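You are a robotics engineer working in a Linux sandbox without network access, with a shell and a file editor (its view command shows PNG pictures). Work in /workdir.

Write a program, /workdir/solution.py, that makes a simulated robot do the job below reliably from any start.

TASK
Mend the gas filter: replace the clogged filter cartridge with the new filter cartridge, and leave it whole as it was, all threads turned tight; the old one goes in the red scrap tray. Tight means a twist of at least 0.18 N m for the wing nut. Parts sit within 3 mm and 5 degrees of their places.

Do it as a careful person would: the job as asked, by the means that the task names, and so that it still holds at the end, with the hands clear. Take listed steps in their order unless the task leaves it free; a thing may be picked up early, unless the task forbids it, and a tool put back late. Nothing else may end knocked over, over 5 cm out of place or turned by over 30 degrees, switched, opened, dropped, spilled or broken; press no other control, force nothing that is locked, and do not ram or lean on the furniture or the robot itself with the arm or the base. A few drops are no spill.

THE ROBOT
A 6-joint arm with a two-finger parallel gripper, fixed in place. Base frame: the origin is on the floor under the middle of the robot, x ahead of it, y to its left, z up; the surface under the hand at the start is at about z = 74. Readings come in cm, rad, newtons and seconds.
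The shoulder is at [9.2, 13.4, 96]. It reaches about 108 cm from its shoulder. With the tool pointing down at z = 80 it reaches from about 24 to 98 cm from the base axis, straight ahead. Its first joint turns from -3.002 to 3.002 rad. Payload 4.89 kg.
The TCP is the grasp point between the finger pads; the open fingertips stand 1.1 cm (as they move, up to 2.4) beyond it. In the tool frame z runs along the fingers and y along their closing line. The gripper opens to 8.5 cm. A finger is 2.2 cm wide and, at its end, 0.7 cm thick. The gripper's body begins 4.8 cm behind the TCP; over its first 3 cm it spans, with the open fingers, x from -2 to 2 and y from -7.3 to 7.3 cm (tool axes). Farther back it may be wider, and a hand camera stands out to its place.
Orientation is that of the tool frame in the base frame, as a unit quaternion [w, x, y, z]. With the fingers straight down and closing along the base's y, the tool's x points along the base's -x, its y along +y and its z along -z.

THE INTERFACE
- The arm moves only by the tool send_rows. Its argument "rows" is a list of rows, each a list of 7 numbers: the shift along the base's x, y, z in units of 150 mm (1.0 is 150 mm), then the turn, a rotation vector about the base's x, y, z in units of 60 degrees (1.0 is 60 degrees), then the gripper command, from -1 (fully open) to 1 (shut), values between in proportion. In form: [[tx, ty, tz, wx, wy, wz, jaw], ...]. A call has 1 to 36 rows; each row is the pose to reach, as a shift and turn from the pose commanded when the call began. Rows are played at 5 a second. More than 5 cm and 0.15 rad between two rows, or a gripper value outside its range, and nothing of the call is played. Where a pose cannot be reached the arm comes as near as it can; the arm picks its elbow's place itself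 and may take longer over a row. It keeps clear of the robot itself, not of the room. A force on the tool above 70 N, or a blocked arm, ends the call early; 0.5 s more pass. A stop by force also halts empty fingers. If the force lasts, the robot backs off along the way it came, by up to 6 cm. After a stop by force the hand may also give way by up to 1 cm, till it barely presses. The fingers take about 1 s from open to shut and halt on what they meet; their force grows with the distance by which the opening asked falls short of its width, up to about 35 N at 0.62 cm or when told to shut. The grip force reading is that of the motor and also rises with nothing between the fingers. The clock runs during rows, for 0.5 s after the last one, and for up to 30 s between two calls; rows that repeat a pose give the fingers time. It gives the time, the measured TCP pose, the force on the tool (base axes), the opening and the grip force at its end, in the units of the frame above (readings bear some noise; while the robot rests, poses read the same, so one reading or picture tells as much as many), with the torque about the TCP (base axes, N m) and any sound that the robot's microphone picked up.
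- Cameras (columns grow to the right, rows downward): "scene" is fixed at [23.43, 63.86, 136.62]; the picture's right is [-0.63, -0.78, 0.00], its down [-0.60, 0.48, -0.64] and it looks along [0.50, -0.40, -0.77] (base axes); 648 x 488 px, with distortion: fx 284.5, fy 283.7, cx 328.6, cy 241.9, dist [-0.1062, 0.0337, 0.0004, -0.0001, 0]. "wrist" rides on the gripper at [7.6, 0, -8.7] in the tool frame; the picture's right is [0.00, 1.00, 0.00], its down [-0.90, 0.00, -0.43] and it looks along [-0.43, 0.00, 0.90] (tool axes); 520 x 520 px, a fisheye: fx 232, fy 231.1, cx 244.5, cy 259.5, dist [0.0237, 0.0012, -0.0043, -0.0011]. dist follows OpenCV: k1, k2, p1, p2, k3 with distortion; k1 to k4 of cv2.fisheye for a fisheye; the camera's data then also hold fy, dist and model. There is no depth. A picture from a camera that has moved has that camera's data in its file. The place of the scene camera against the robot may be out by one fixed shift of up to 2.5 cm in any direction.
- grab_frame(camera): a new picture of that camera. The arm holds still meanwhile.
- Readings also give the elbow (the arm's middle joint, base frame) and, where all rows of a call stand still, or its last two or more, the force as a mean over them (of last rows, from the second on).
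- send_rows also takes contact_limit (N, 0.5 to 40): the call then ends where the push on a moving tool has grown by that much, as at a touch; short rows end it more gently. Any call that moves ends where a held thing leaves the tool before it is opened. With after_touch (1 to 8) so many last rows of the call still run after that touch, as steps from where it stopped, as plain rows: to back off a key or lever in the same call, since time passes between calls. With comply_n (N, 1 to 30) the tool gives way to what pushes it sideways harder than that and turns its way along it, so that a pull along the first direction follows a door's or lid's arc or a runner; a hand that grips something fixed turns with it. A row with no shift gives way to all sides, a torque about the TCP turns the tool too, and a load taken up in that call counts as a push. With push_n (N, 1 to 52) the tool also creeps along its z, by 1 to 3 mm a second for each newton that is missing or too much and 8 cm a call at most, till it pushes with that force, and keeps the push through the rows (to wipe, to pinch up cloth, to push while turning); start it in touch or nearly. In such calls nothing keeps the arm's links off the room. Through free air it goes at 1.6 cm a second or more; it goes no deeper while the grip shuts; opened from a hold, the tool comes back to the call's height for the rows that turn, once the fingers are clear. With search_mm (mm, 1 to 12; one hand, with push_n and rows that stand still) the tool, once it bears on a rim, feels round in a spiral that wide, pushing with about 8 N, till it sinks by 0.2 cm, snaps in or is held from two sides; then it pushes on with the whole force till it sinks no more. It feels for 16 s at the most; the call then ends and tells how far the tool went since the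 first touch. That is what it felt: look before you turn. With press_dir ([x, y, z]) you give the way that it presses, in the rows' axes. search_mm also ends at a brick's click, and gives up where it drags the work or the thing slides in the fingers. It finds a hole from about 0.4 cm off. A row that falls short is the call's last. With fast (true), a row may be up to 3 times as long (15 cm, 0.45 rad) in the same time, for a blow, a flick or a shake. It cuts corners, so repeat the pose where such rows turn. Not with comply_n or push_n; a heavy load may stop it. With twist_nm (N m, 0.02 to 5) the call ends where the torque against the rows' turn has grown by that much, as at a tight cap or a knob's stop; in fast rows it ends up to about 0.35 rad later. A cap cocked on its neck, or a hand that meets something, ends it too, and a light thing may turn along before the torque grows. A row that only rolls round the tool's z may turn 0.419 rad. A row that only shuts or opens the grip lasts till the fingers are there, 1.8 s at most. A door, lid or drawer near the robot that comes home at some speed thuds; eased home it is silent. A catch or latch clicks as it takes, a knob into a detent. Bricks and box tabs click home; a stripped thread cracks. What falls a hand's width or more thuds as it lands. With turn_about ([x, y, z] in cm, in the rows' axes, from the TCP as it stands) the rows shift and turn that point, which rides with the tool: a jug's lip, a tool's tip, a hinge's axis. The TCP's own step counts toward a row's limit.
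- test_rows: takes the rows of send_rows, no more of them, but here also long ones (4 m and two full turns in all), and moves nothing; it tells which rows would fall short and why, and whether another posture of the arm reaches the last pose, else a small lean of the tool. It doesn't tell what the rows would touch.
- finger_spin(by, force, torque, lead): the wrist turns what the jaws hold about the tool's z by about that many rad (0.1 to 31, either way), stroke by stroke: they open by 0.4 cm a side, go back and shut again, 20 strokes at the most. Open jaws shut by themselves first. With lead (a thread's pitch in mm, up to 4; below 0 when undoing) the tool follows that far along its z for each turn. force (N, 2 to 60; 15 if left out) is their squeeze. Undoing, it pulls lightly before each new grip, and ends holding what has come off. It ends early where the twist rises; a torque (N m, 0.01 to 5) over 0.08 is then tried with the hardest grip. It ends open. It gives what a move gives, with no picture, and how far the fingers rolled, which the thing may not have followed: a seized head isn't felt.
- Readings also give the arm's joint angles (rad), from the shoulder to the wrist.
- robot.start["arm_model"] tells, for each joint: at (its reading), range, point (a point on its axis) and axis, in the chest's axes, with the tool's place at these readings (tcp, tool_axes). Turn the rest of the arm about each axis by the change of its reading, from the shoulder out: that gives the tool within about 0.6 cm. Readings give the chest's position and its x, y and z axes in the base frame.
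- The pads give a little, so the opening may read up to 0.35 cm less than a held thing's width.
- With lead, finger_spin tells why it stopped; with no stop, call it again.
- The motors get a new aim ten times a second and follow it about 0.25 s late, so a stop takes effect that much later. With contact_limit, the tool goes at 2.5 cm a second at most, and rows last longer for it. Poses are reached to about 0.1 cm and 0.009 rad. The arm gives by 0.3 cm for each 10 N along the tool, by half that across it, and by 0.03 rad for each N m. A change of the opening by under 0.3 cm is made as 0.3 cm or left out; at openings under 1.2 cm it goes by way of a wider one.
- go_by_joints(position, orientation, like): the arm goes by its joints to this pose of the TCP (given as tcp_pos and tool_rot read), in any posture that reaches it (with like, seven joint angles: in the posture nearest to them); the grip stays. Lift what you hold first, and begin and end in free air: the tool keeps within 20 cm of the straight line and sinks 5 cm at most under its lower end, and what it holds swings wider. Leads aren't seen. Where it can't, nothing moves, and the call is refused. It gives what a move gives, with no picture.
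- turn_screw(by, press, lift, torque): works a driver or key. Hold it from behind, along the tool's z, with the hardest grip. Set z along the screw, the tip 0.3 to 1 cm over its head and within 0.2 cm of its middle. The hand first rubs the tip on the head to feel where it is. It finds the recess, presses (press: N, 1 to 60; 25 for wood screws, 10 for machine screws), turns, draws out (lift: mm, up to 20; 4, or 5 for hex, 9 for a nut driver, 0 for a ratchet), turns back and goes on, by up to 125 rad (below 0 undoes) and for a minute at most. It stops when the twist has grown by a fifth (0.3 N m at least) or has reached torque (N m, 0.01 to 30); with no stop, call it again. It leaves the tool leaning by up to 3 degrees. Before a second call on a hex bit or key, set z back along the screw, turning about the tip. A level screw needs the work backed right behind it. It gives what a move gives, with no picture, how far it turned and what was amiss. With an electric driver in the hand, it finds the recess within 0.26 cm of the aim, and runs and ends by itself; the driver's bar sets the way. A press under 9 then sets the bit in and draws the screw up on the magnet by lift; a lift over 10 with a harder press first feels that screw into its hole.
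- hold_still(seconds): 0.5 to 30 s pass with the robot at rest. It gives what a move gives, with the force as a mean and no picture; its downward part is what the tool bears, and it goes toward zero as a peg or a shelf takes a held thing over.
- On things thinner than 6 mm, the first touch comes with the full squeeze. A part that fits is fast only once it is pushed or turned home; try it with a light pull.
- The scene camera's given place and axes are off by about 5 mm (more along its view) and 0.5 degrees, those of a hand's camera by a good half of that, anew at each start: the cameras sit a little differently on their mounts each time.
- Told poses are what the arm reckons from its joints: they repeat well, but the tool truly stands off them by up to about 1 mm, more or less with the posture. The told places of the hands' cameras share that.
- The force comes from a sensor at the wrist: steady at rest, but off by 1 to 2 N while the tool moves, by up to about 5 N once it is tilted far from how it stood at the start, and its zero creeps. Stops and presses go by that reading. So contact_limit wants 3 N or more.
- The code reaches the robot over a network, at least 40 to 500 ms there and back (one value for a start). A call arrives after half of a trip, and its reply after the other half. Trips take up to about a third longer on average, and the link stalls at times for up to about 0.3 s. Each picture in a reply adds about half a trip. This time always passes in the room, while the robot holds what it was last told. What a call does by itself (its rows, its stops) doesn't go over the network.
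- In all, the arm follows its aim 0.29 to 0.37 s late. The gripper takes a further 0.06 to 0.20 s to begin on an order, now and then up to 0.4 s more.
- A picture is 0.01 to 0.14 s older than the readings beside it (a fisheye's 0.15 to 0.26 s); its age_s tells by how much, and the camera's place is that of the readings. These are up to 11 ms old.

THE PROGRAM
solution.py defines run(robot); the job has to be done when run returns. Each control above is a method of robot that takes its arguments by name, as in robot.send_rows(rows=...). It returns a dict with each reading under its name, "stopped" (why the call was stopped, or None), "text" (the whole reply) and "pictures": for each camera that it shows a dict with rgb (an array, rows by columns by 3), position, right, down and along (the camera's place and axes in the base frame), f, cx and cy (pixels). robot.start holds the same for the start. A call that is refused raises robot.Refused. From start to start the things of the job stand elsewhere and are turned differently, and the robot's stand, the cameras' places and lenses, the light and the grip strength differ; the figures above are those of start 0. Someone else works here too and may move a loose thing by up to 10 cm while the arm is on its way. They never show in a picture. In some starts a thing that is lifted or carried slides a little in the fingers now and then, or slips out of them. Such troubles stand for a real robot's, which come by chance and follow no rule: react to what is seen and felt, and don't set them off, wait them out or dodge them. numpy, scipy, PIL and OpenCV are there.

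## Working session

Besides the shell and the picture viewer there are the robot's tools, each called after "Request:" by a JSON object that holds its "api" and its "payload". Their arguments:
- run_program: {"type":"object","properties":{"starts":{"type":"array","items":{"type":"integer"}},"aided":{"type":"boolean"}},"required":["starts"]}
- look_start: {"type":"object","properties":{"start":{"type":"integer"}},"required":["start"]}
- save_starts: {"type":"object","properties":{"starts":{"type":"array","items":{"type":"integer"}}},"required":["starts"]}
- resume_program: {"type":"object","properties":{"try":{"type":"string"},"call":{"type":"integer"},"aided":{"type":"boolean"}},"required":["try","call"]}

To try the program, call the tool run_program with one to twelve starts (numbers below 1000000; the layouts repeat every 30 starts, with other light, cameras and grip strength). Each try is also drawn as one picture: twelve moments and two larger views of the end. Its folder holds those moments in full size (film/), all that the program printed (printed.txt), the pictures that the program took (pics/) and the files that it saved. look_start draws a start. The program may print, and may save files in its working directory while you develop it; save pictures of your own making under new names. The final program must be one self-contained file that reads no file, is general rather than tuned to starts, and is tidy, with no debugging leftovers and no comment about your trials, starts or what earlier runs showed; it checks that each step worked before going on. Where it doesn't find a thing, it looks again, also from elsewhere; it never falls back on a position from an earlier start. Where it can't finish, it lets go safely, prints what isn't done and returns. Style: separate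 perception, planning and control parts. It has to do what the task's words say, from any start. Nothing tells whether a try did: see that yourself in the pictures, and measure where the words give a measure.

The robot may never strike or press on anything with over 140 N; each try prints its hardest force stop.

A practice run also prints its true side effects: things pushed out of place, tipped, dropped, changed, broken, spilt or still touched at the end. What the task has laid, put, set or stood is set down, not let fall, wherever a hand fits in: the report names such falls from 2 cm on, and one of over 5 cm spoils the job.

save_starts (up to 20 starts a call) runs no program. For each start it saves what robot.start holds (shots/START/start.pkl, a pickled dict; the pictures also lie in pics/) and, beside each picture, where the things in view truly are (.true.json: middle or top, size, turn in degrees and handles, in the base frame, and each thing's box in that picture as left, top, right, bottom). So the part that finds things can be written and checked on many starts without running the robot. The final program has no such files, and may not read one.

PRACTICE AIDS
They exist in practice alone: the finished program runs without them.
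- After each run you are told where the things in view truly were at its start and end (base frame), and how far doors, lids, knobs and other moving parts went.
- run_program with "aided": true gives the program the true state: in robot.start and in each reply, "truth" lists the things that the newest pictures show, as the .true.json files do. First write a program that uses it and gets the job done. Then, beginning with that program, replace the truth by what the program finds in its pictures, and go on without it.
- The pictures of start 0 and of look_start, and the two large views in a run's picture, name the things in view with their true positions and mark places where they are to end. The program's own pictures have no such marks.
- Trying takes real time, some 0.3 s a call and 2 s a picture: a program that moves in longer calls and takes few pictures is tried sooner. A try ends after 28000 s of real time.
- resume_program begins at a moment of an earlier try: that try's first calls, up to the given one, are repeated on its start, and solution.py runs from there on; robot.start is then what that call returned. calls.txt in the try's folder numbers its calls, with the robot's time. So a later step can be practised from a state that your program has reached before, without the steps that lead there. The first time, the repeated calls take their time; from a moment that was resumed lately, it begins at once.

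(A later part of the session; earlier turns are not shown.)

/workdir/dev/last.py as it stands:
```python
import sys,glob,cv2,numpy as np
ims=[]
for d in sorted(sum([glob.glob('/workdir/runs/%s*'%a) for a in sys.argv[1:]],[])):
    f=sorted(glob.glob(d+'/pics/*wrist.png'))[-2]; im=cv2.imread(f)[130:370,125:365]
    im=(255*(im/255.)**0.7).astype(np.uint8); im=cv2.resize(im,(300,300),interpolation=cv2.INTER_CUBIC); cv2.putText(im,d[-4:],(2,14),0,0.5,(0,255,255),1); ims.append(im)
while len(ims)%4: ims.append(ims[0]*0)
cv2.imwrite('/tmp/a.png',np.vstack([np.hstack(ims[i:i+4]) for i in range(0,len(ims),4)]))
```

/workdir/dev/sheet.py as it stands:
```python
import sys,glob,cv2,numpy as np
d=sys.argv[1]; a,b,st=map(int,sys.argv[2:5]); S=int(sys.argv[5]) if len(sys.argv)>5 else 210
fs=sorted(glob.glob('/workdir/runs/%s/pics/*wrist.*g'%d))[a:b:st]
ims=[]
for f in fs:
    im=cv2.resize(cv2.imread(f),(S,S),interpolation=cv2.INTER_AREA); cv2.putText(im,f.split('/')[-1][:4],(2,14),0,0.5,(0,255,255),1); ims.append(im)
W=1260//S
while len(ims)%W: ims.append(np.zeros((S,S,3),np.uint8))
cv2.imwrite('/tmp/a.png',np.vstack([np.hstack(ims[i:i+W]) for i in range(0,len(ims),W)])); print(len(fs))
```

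View /workdir/runs/058_start1068/film.png

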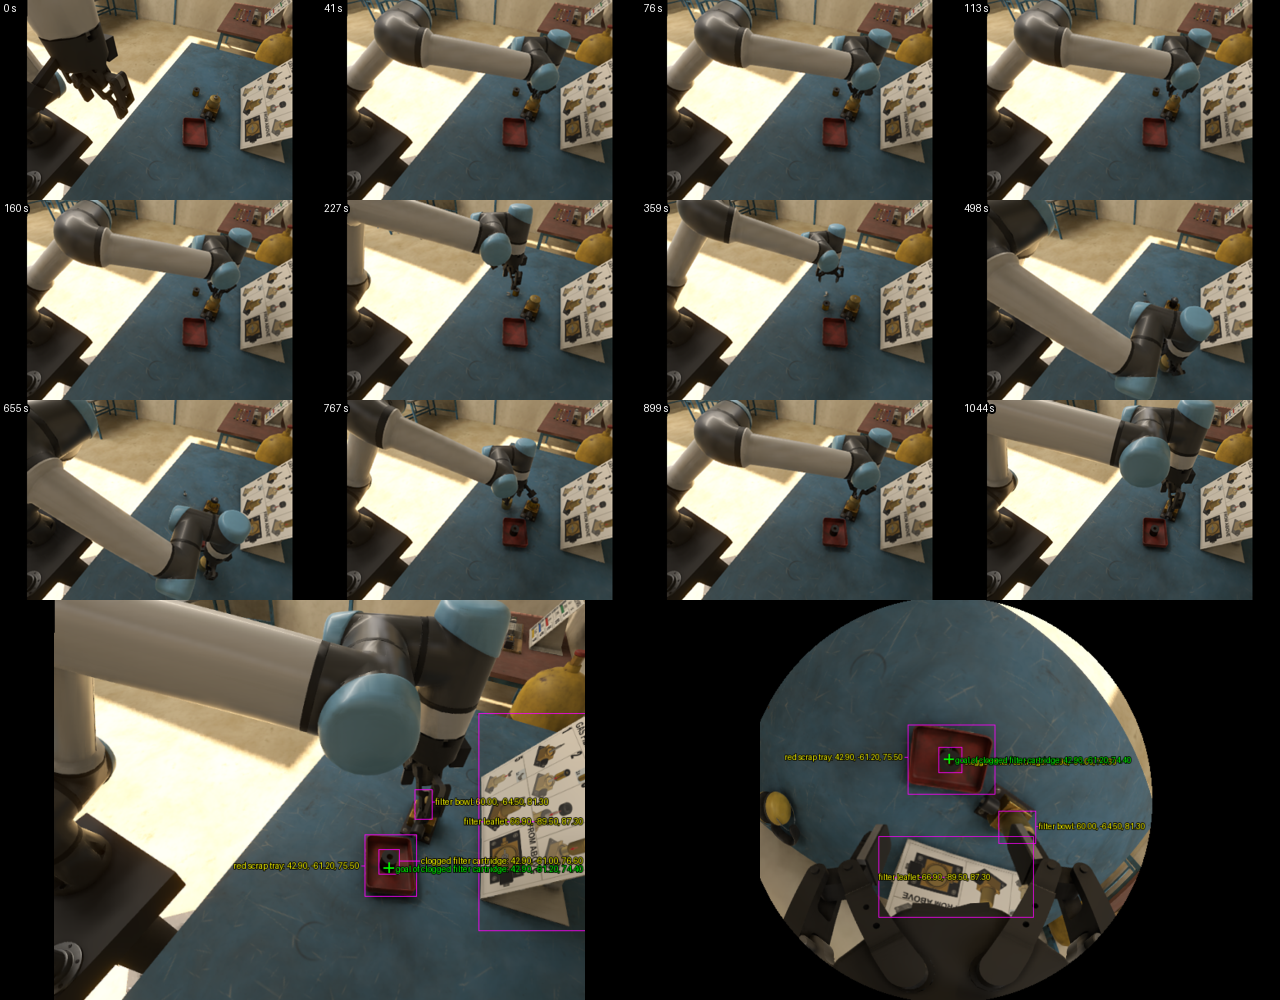

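```bash
cd /workdir && python dev/last.py 058 && cp /tmp/a.png /tmp/last58.png && python dev/sheet.py 058_start1068 10 200 1 140 && cp /tmp/a.png /tmp/s1068.png && tail -30 runs/058_start1068/calls.txt | cut -c1-220
```

```text
92
446 1001.3 s send_rows
447 1002.9 s send_rows
448 1005.3 s send_rows
449 1006.4 s send_rows
450 1008.0 s send_rows
451 1009.2 s send_rows
452 1010.8 s send_rows
453 1012.0 s send_rows
454 1013.6 s send_rows
455 1014.8 s send_rows
456 1016.4 s send_rows
457 1017.6 s send_rows
458 1019.2 s send_rows
459 1020.4 s send_rows
460 1022.0 s send_rows
461 1023.1 s send_rows
462 1024.7 s send_rows
463 1025.9 s send_rows
464 1027.6 s send_rows
465 1028.7 s send_rows
466 1030.3 s send_rows
467 1031.5 s send_rows
468 1033.1 s send_rows
469 1034.3 s send_rows
470 1035.7 s send_rows
471 1037.5 s send_rows
472 1039.1 s send_rows
473 1039.4 s grab_frame
474 1043.0 s send_rows
475 1043.3 s grab_frame
```

View /tmp/last58.png

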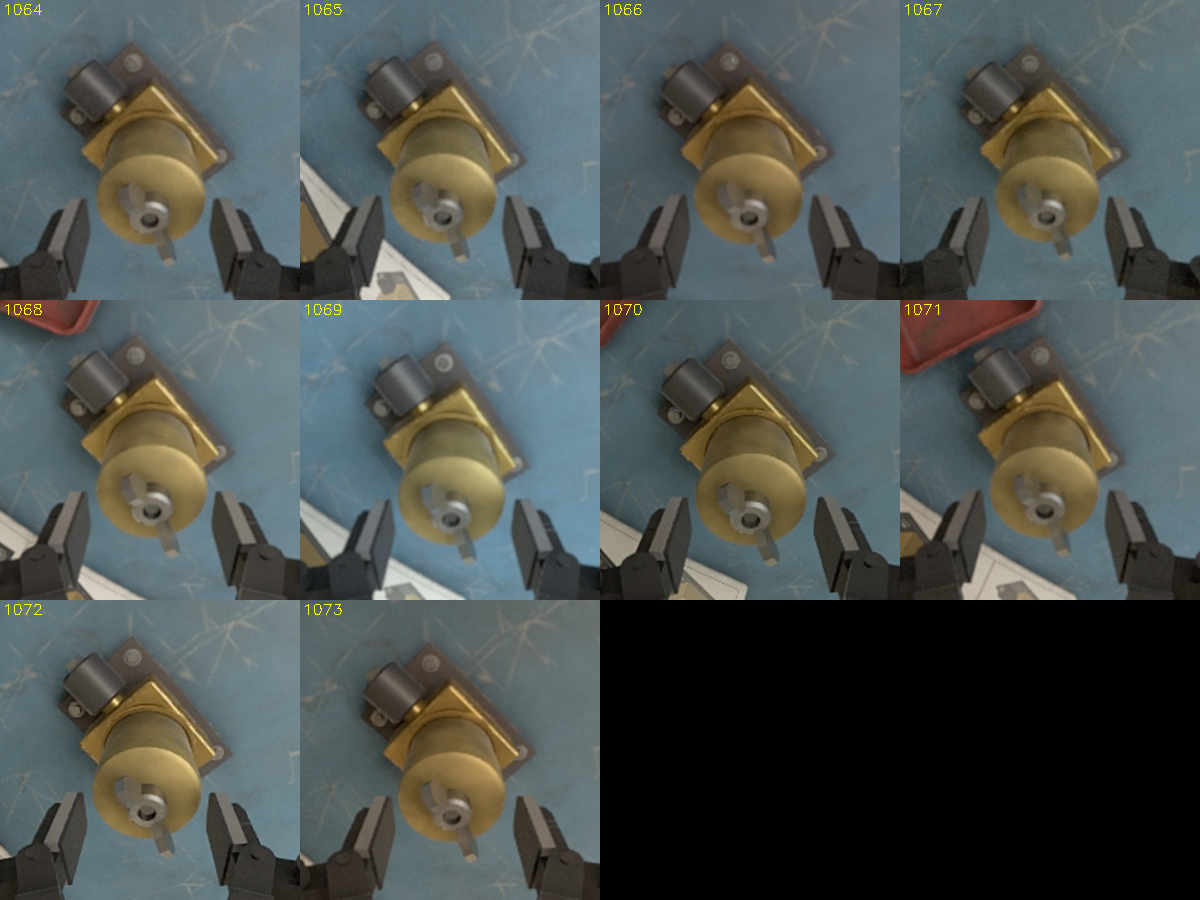

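View /tmp/s1068.png

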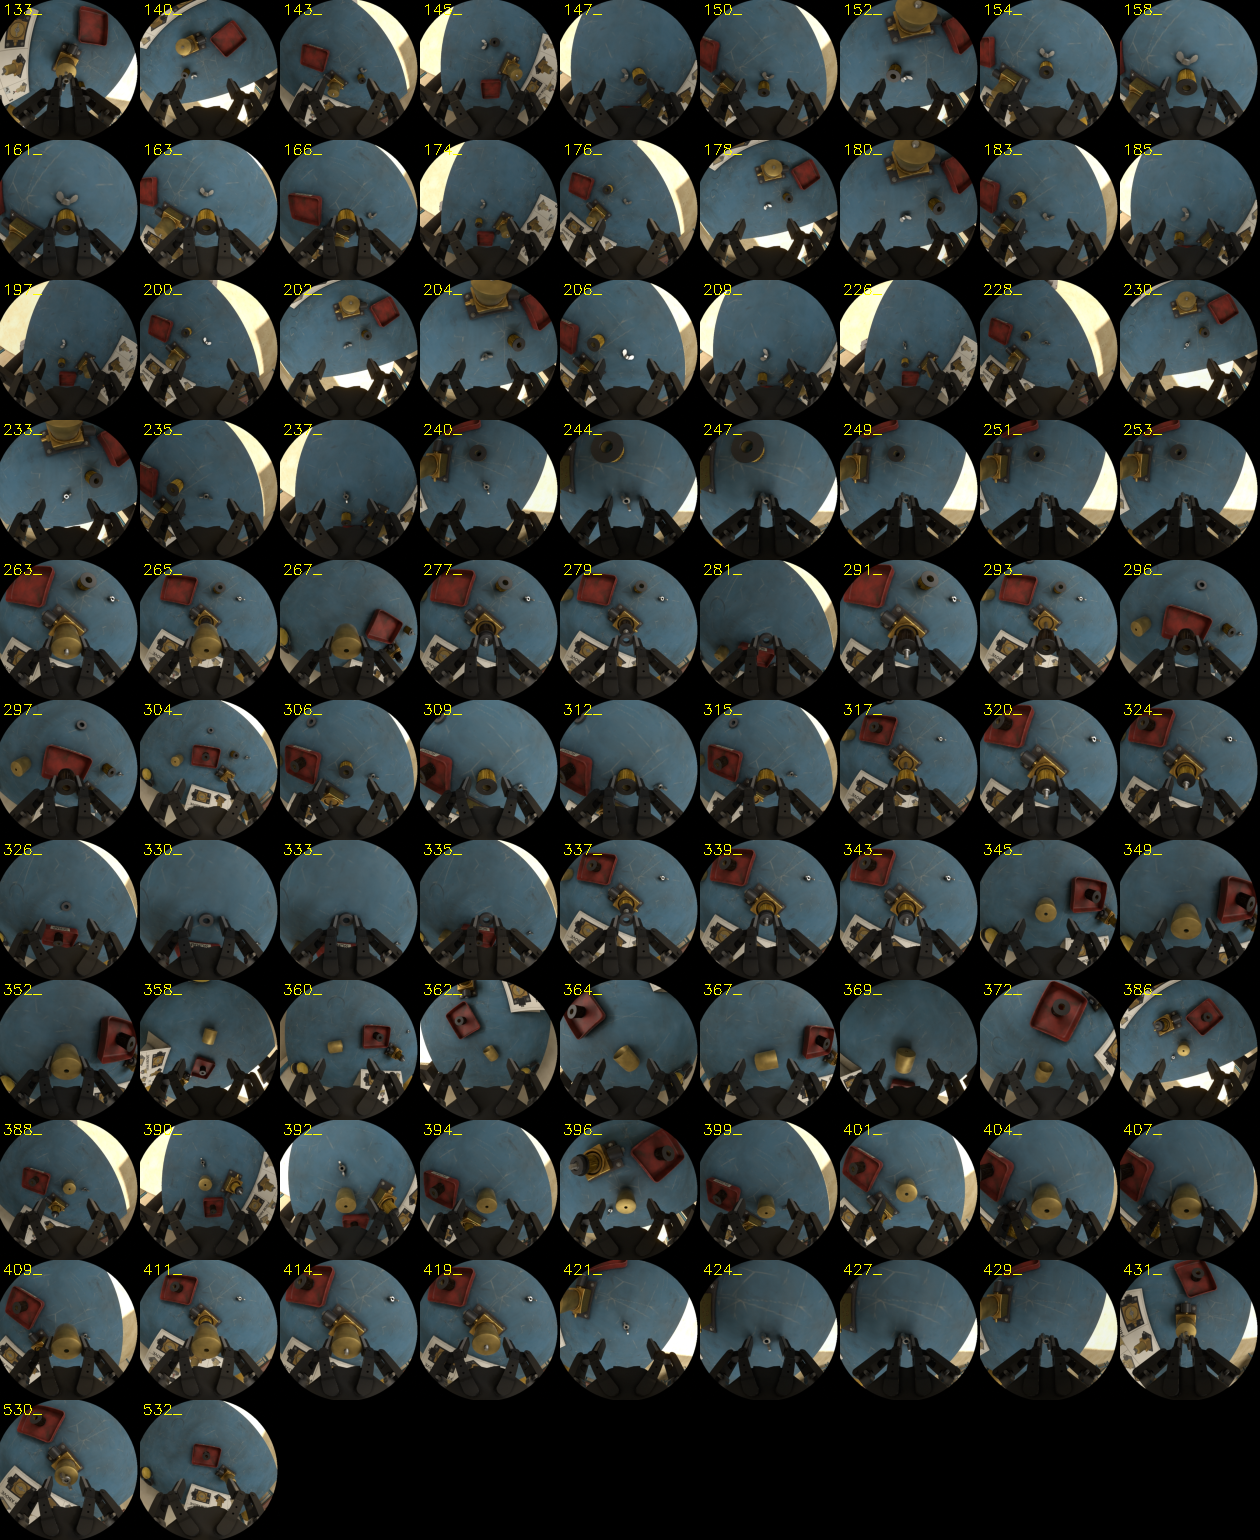

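```bash
cd /workdir && for d in 058_start1073 058_start1066 056_start1044 056_start1045 056_start1049 057_start1055 057_start1056 057_start1062; do python dev/sheet.py $d 8 200 1 140; cp /tmp/a.png /tmp/s_${d##*start}.png; done; for d in runs/05[678]_*; do echo "$d calls $(wc -l < $d/calls.txt) wrist $(ls $d/pics/*wrist.png | wc -l) $(cat $d/printed.txt | tr '\n' ' ')"; done
```

```text
86
55
56
82
53
56
51
56
runs/056_start1044 calls 354 wrist 64 The filter is mended. 
runs/056_start1045 calls 434 wrist 90 The filter is mended. 
runs/056_start1046 calls 328 wrist 52 The filter is mended. 
runs/056_start1047 calls 327 wrist 54 The filter is mended. 
runs/056_start1048 calls 328 wrist 53 The filter is mended. 
runs/056_start1049 calls 354 wrist 61 The filter is mended. 
runs/056_start1050 calls 324 wrist 52 The filter is mended. 
runs/056_start1051 calls 323 wrist 53 The filter is mended. 
runs/056_start1052 calls 327 wrist 54 The filter is mended. 
runs/056_start1053 calls 321 wrist 53 The filter is mended. 
runs/057_start1054 calls 325 wrist 53 The filter is mended. 
runs/057_start1055 calls 349 wrist 64 The filter is mended. 
runs/057_start1056 calls 349 wrist 59 The filter is mended. 
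runs/057_start1057 calls 332 wrist 53 The filter is mended. 
runs/057_start1058 calls 319 wrist 52 The filter is mended. 
runs/057_start1059 calls 319 wrist 52 The filter is mended. 
runs/057_start1060 calls 334 wrist 54 The filter is mended. 
runs/057_start1061 calls 322 wrist 54 The filter is mended. 
runs/057_start1062 calls 358 wrist 64 The filter is mended. 
runs/057_start1063 calls 321 wrist 51 The filter is mended. 
runs/058_start1064 calls 324 wrist 53 The filter is mended. 
runs/058_start1065 calls 319 wrist 52 The filter is mended. 
runs/058_start1066 calls 352 wrist 63 The filter is mended. 
runs/058_start1067 calls 337 wrist 56 The filter is mended. 
runs/058_start1068 calls 475 wrist 102 The filter is mended. 
runs/058_start1069 calls 321 wrist 53 The filter is mended. 
runs/058_start1070 calls 325 wrist 53 The filter is mended. 
runs/058_start1071 calls 319 wrist 52 The filter is mended. 
runs/058_start1072 calls 331 wrist 57 The filter is mended. 
runs/058_start1073 calls 439 wrist 94 The filter is mended. 
```

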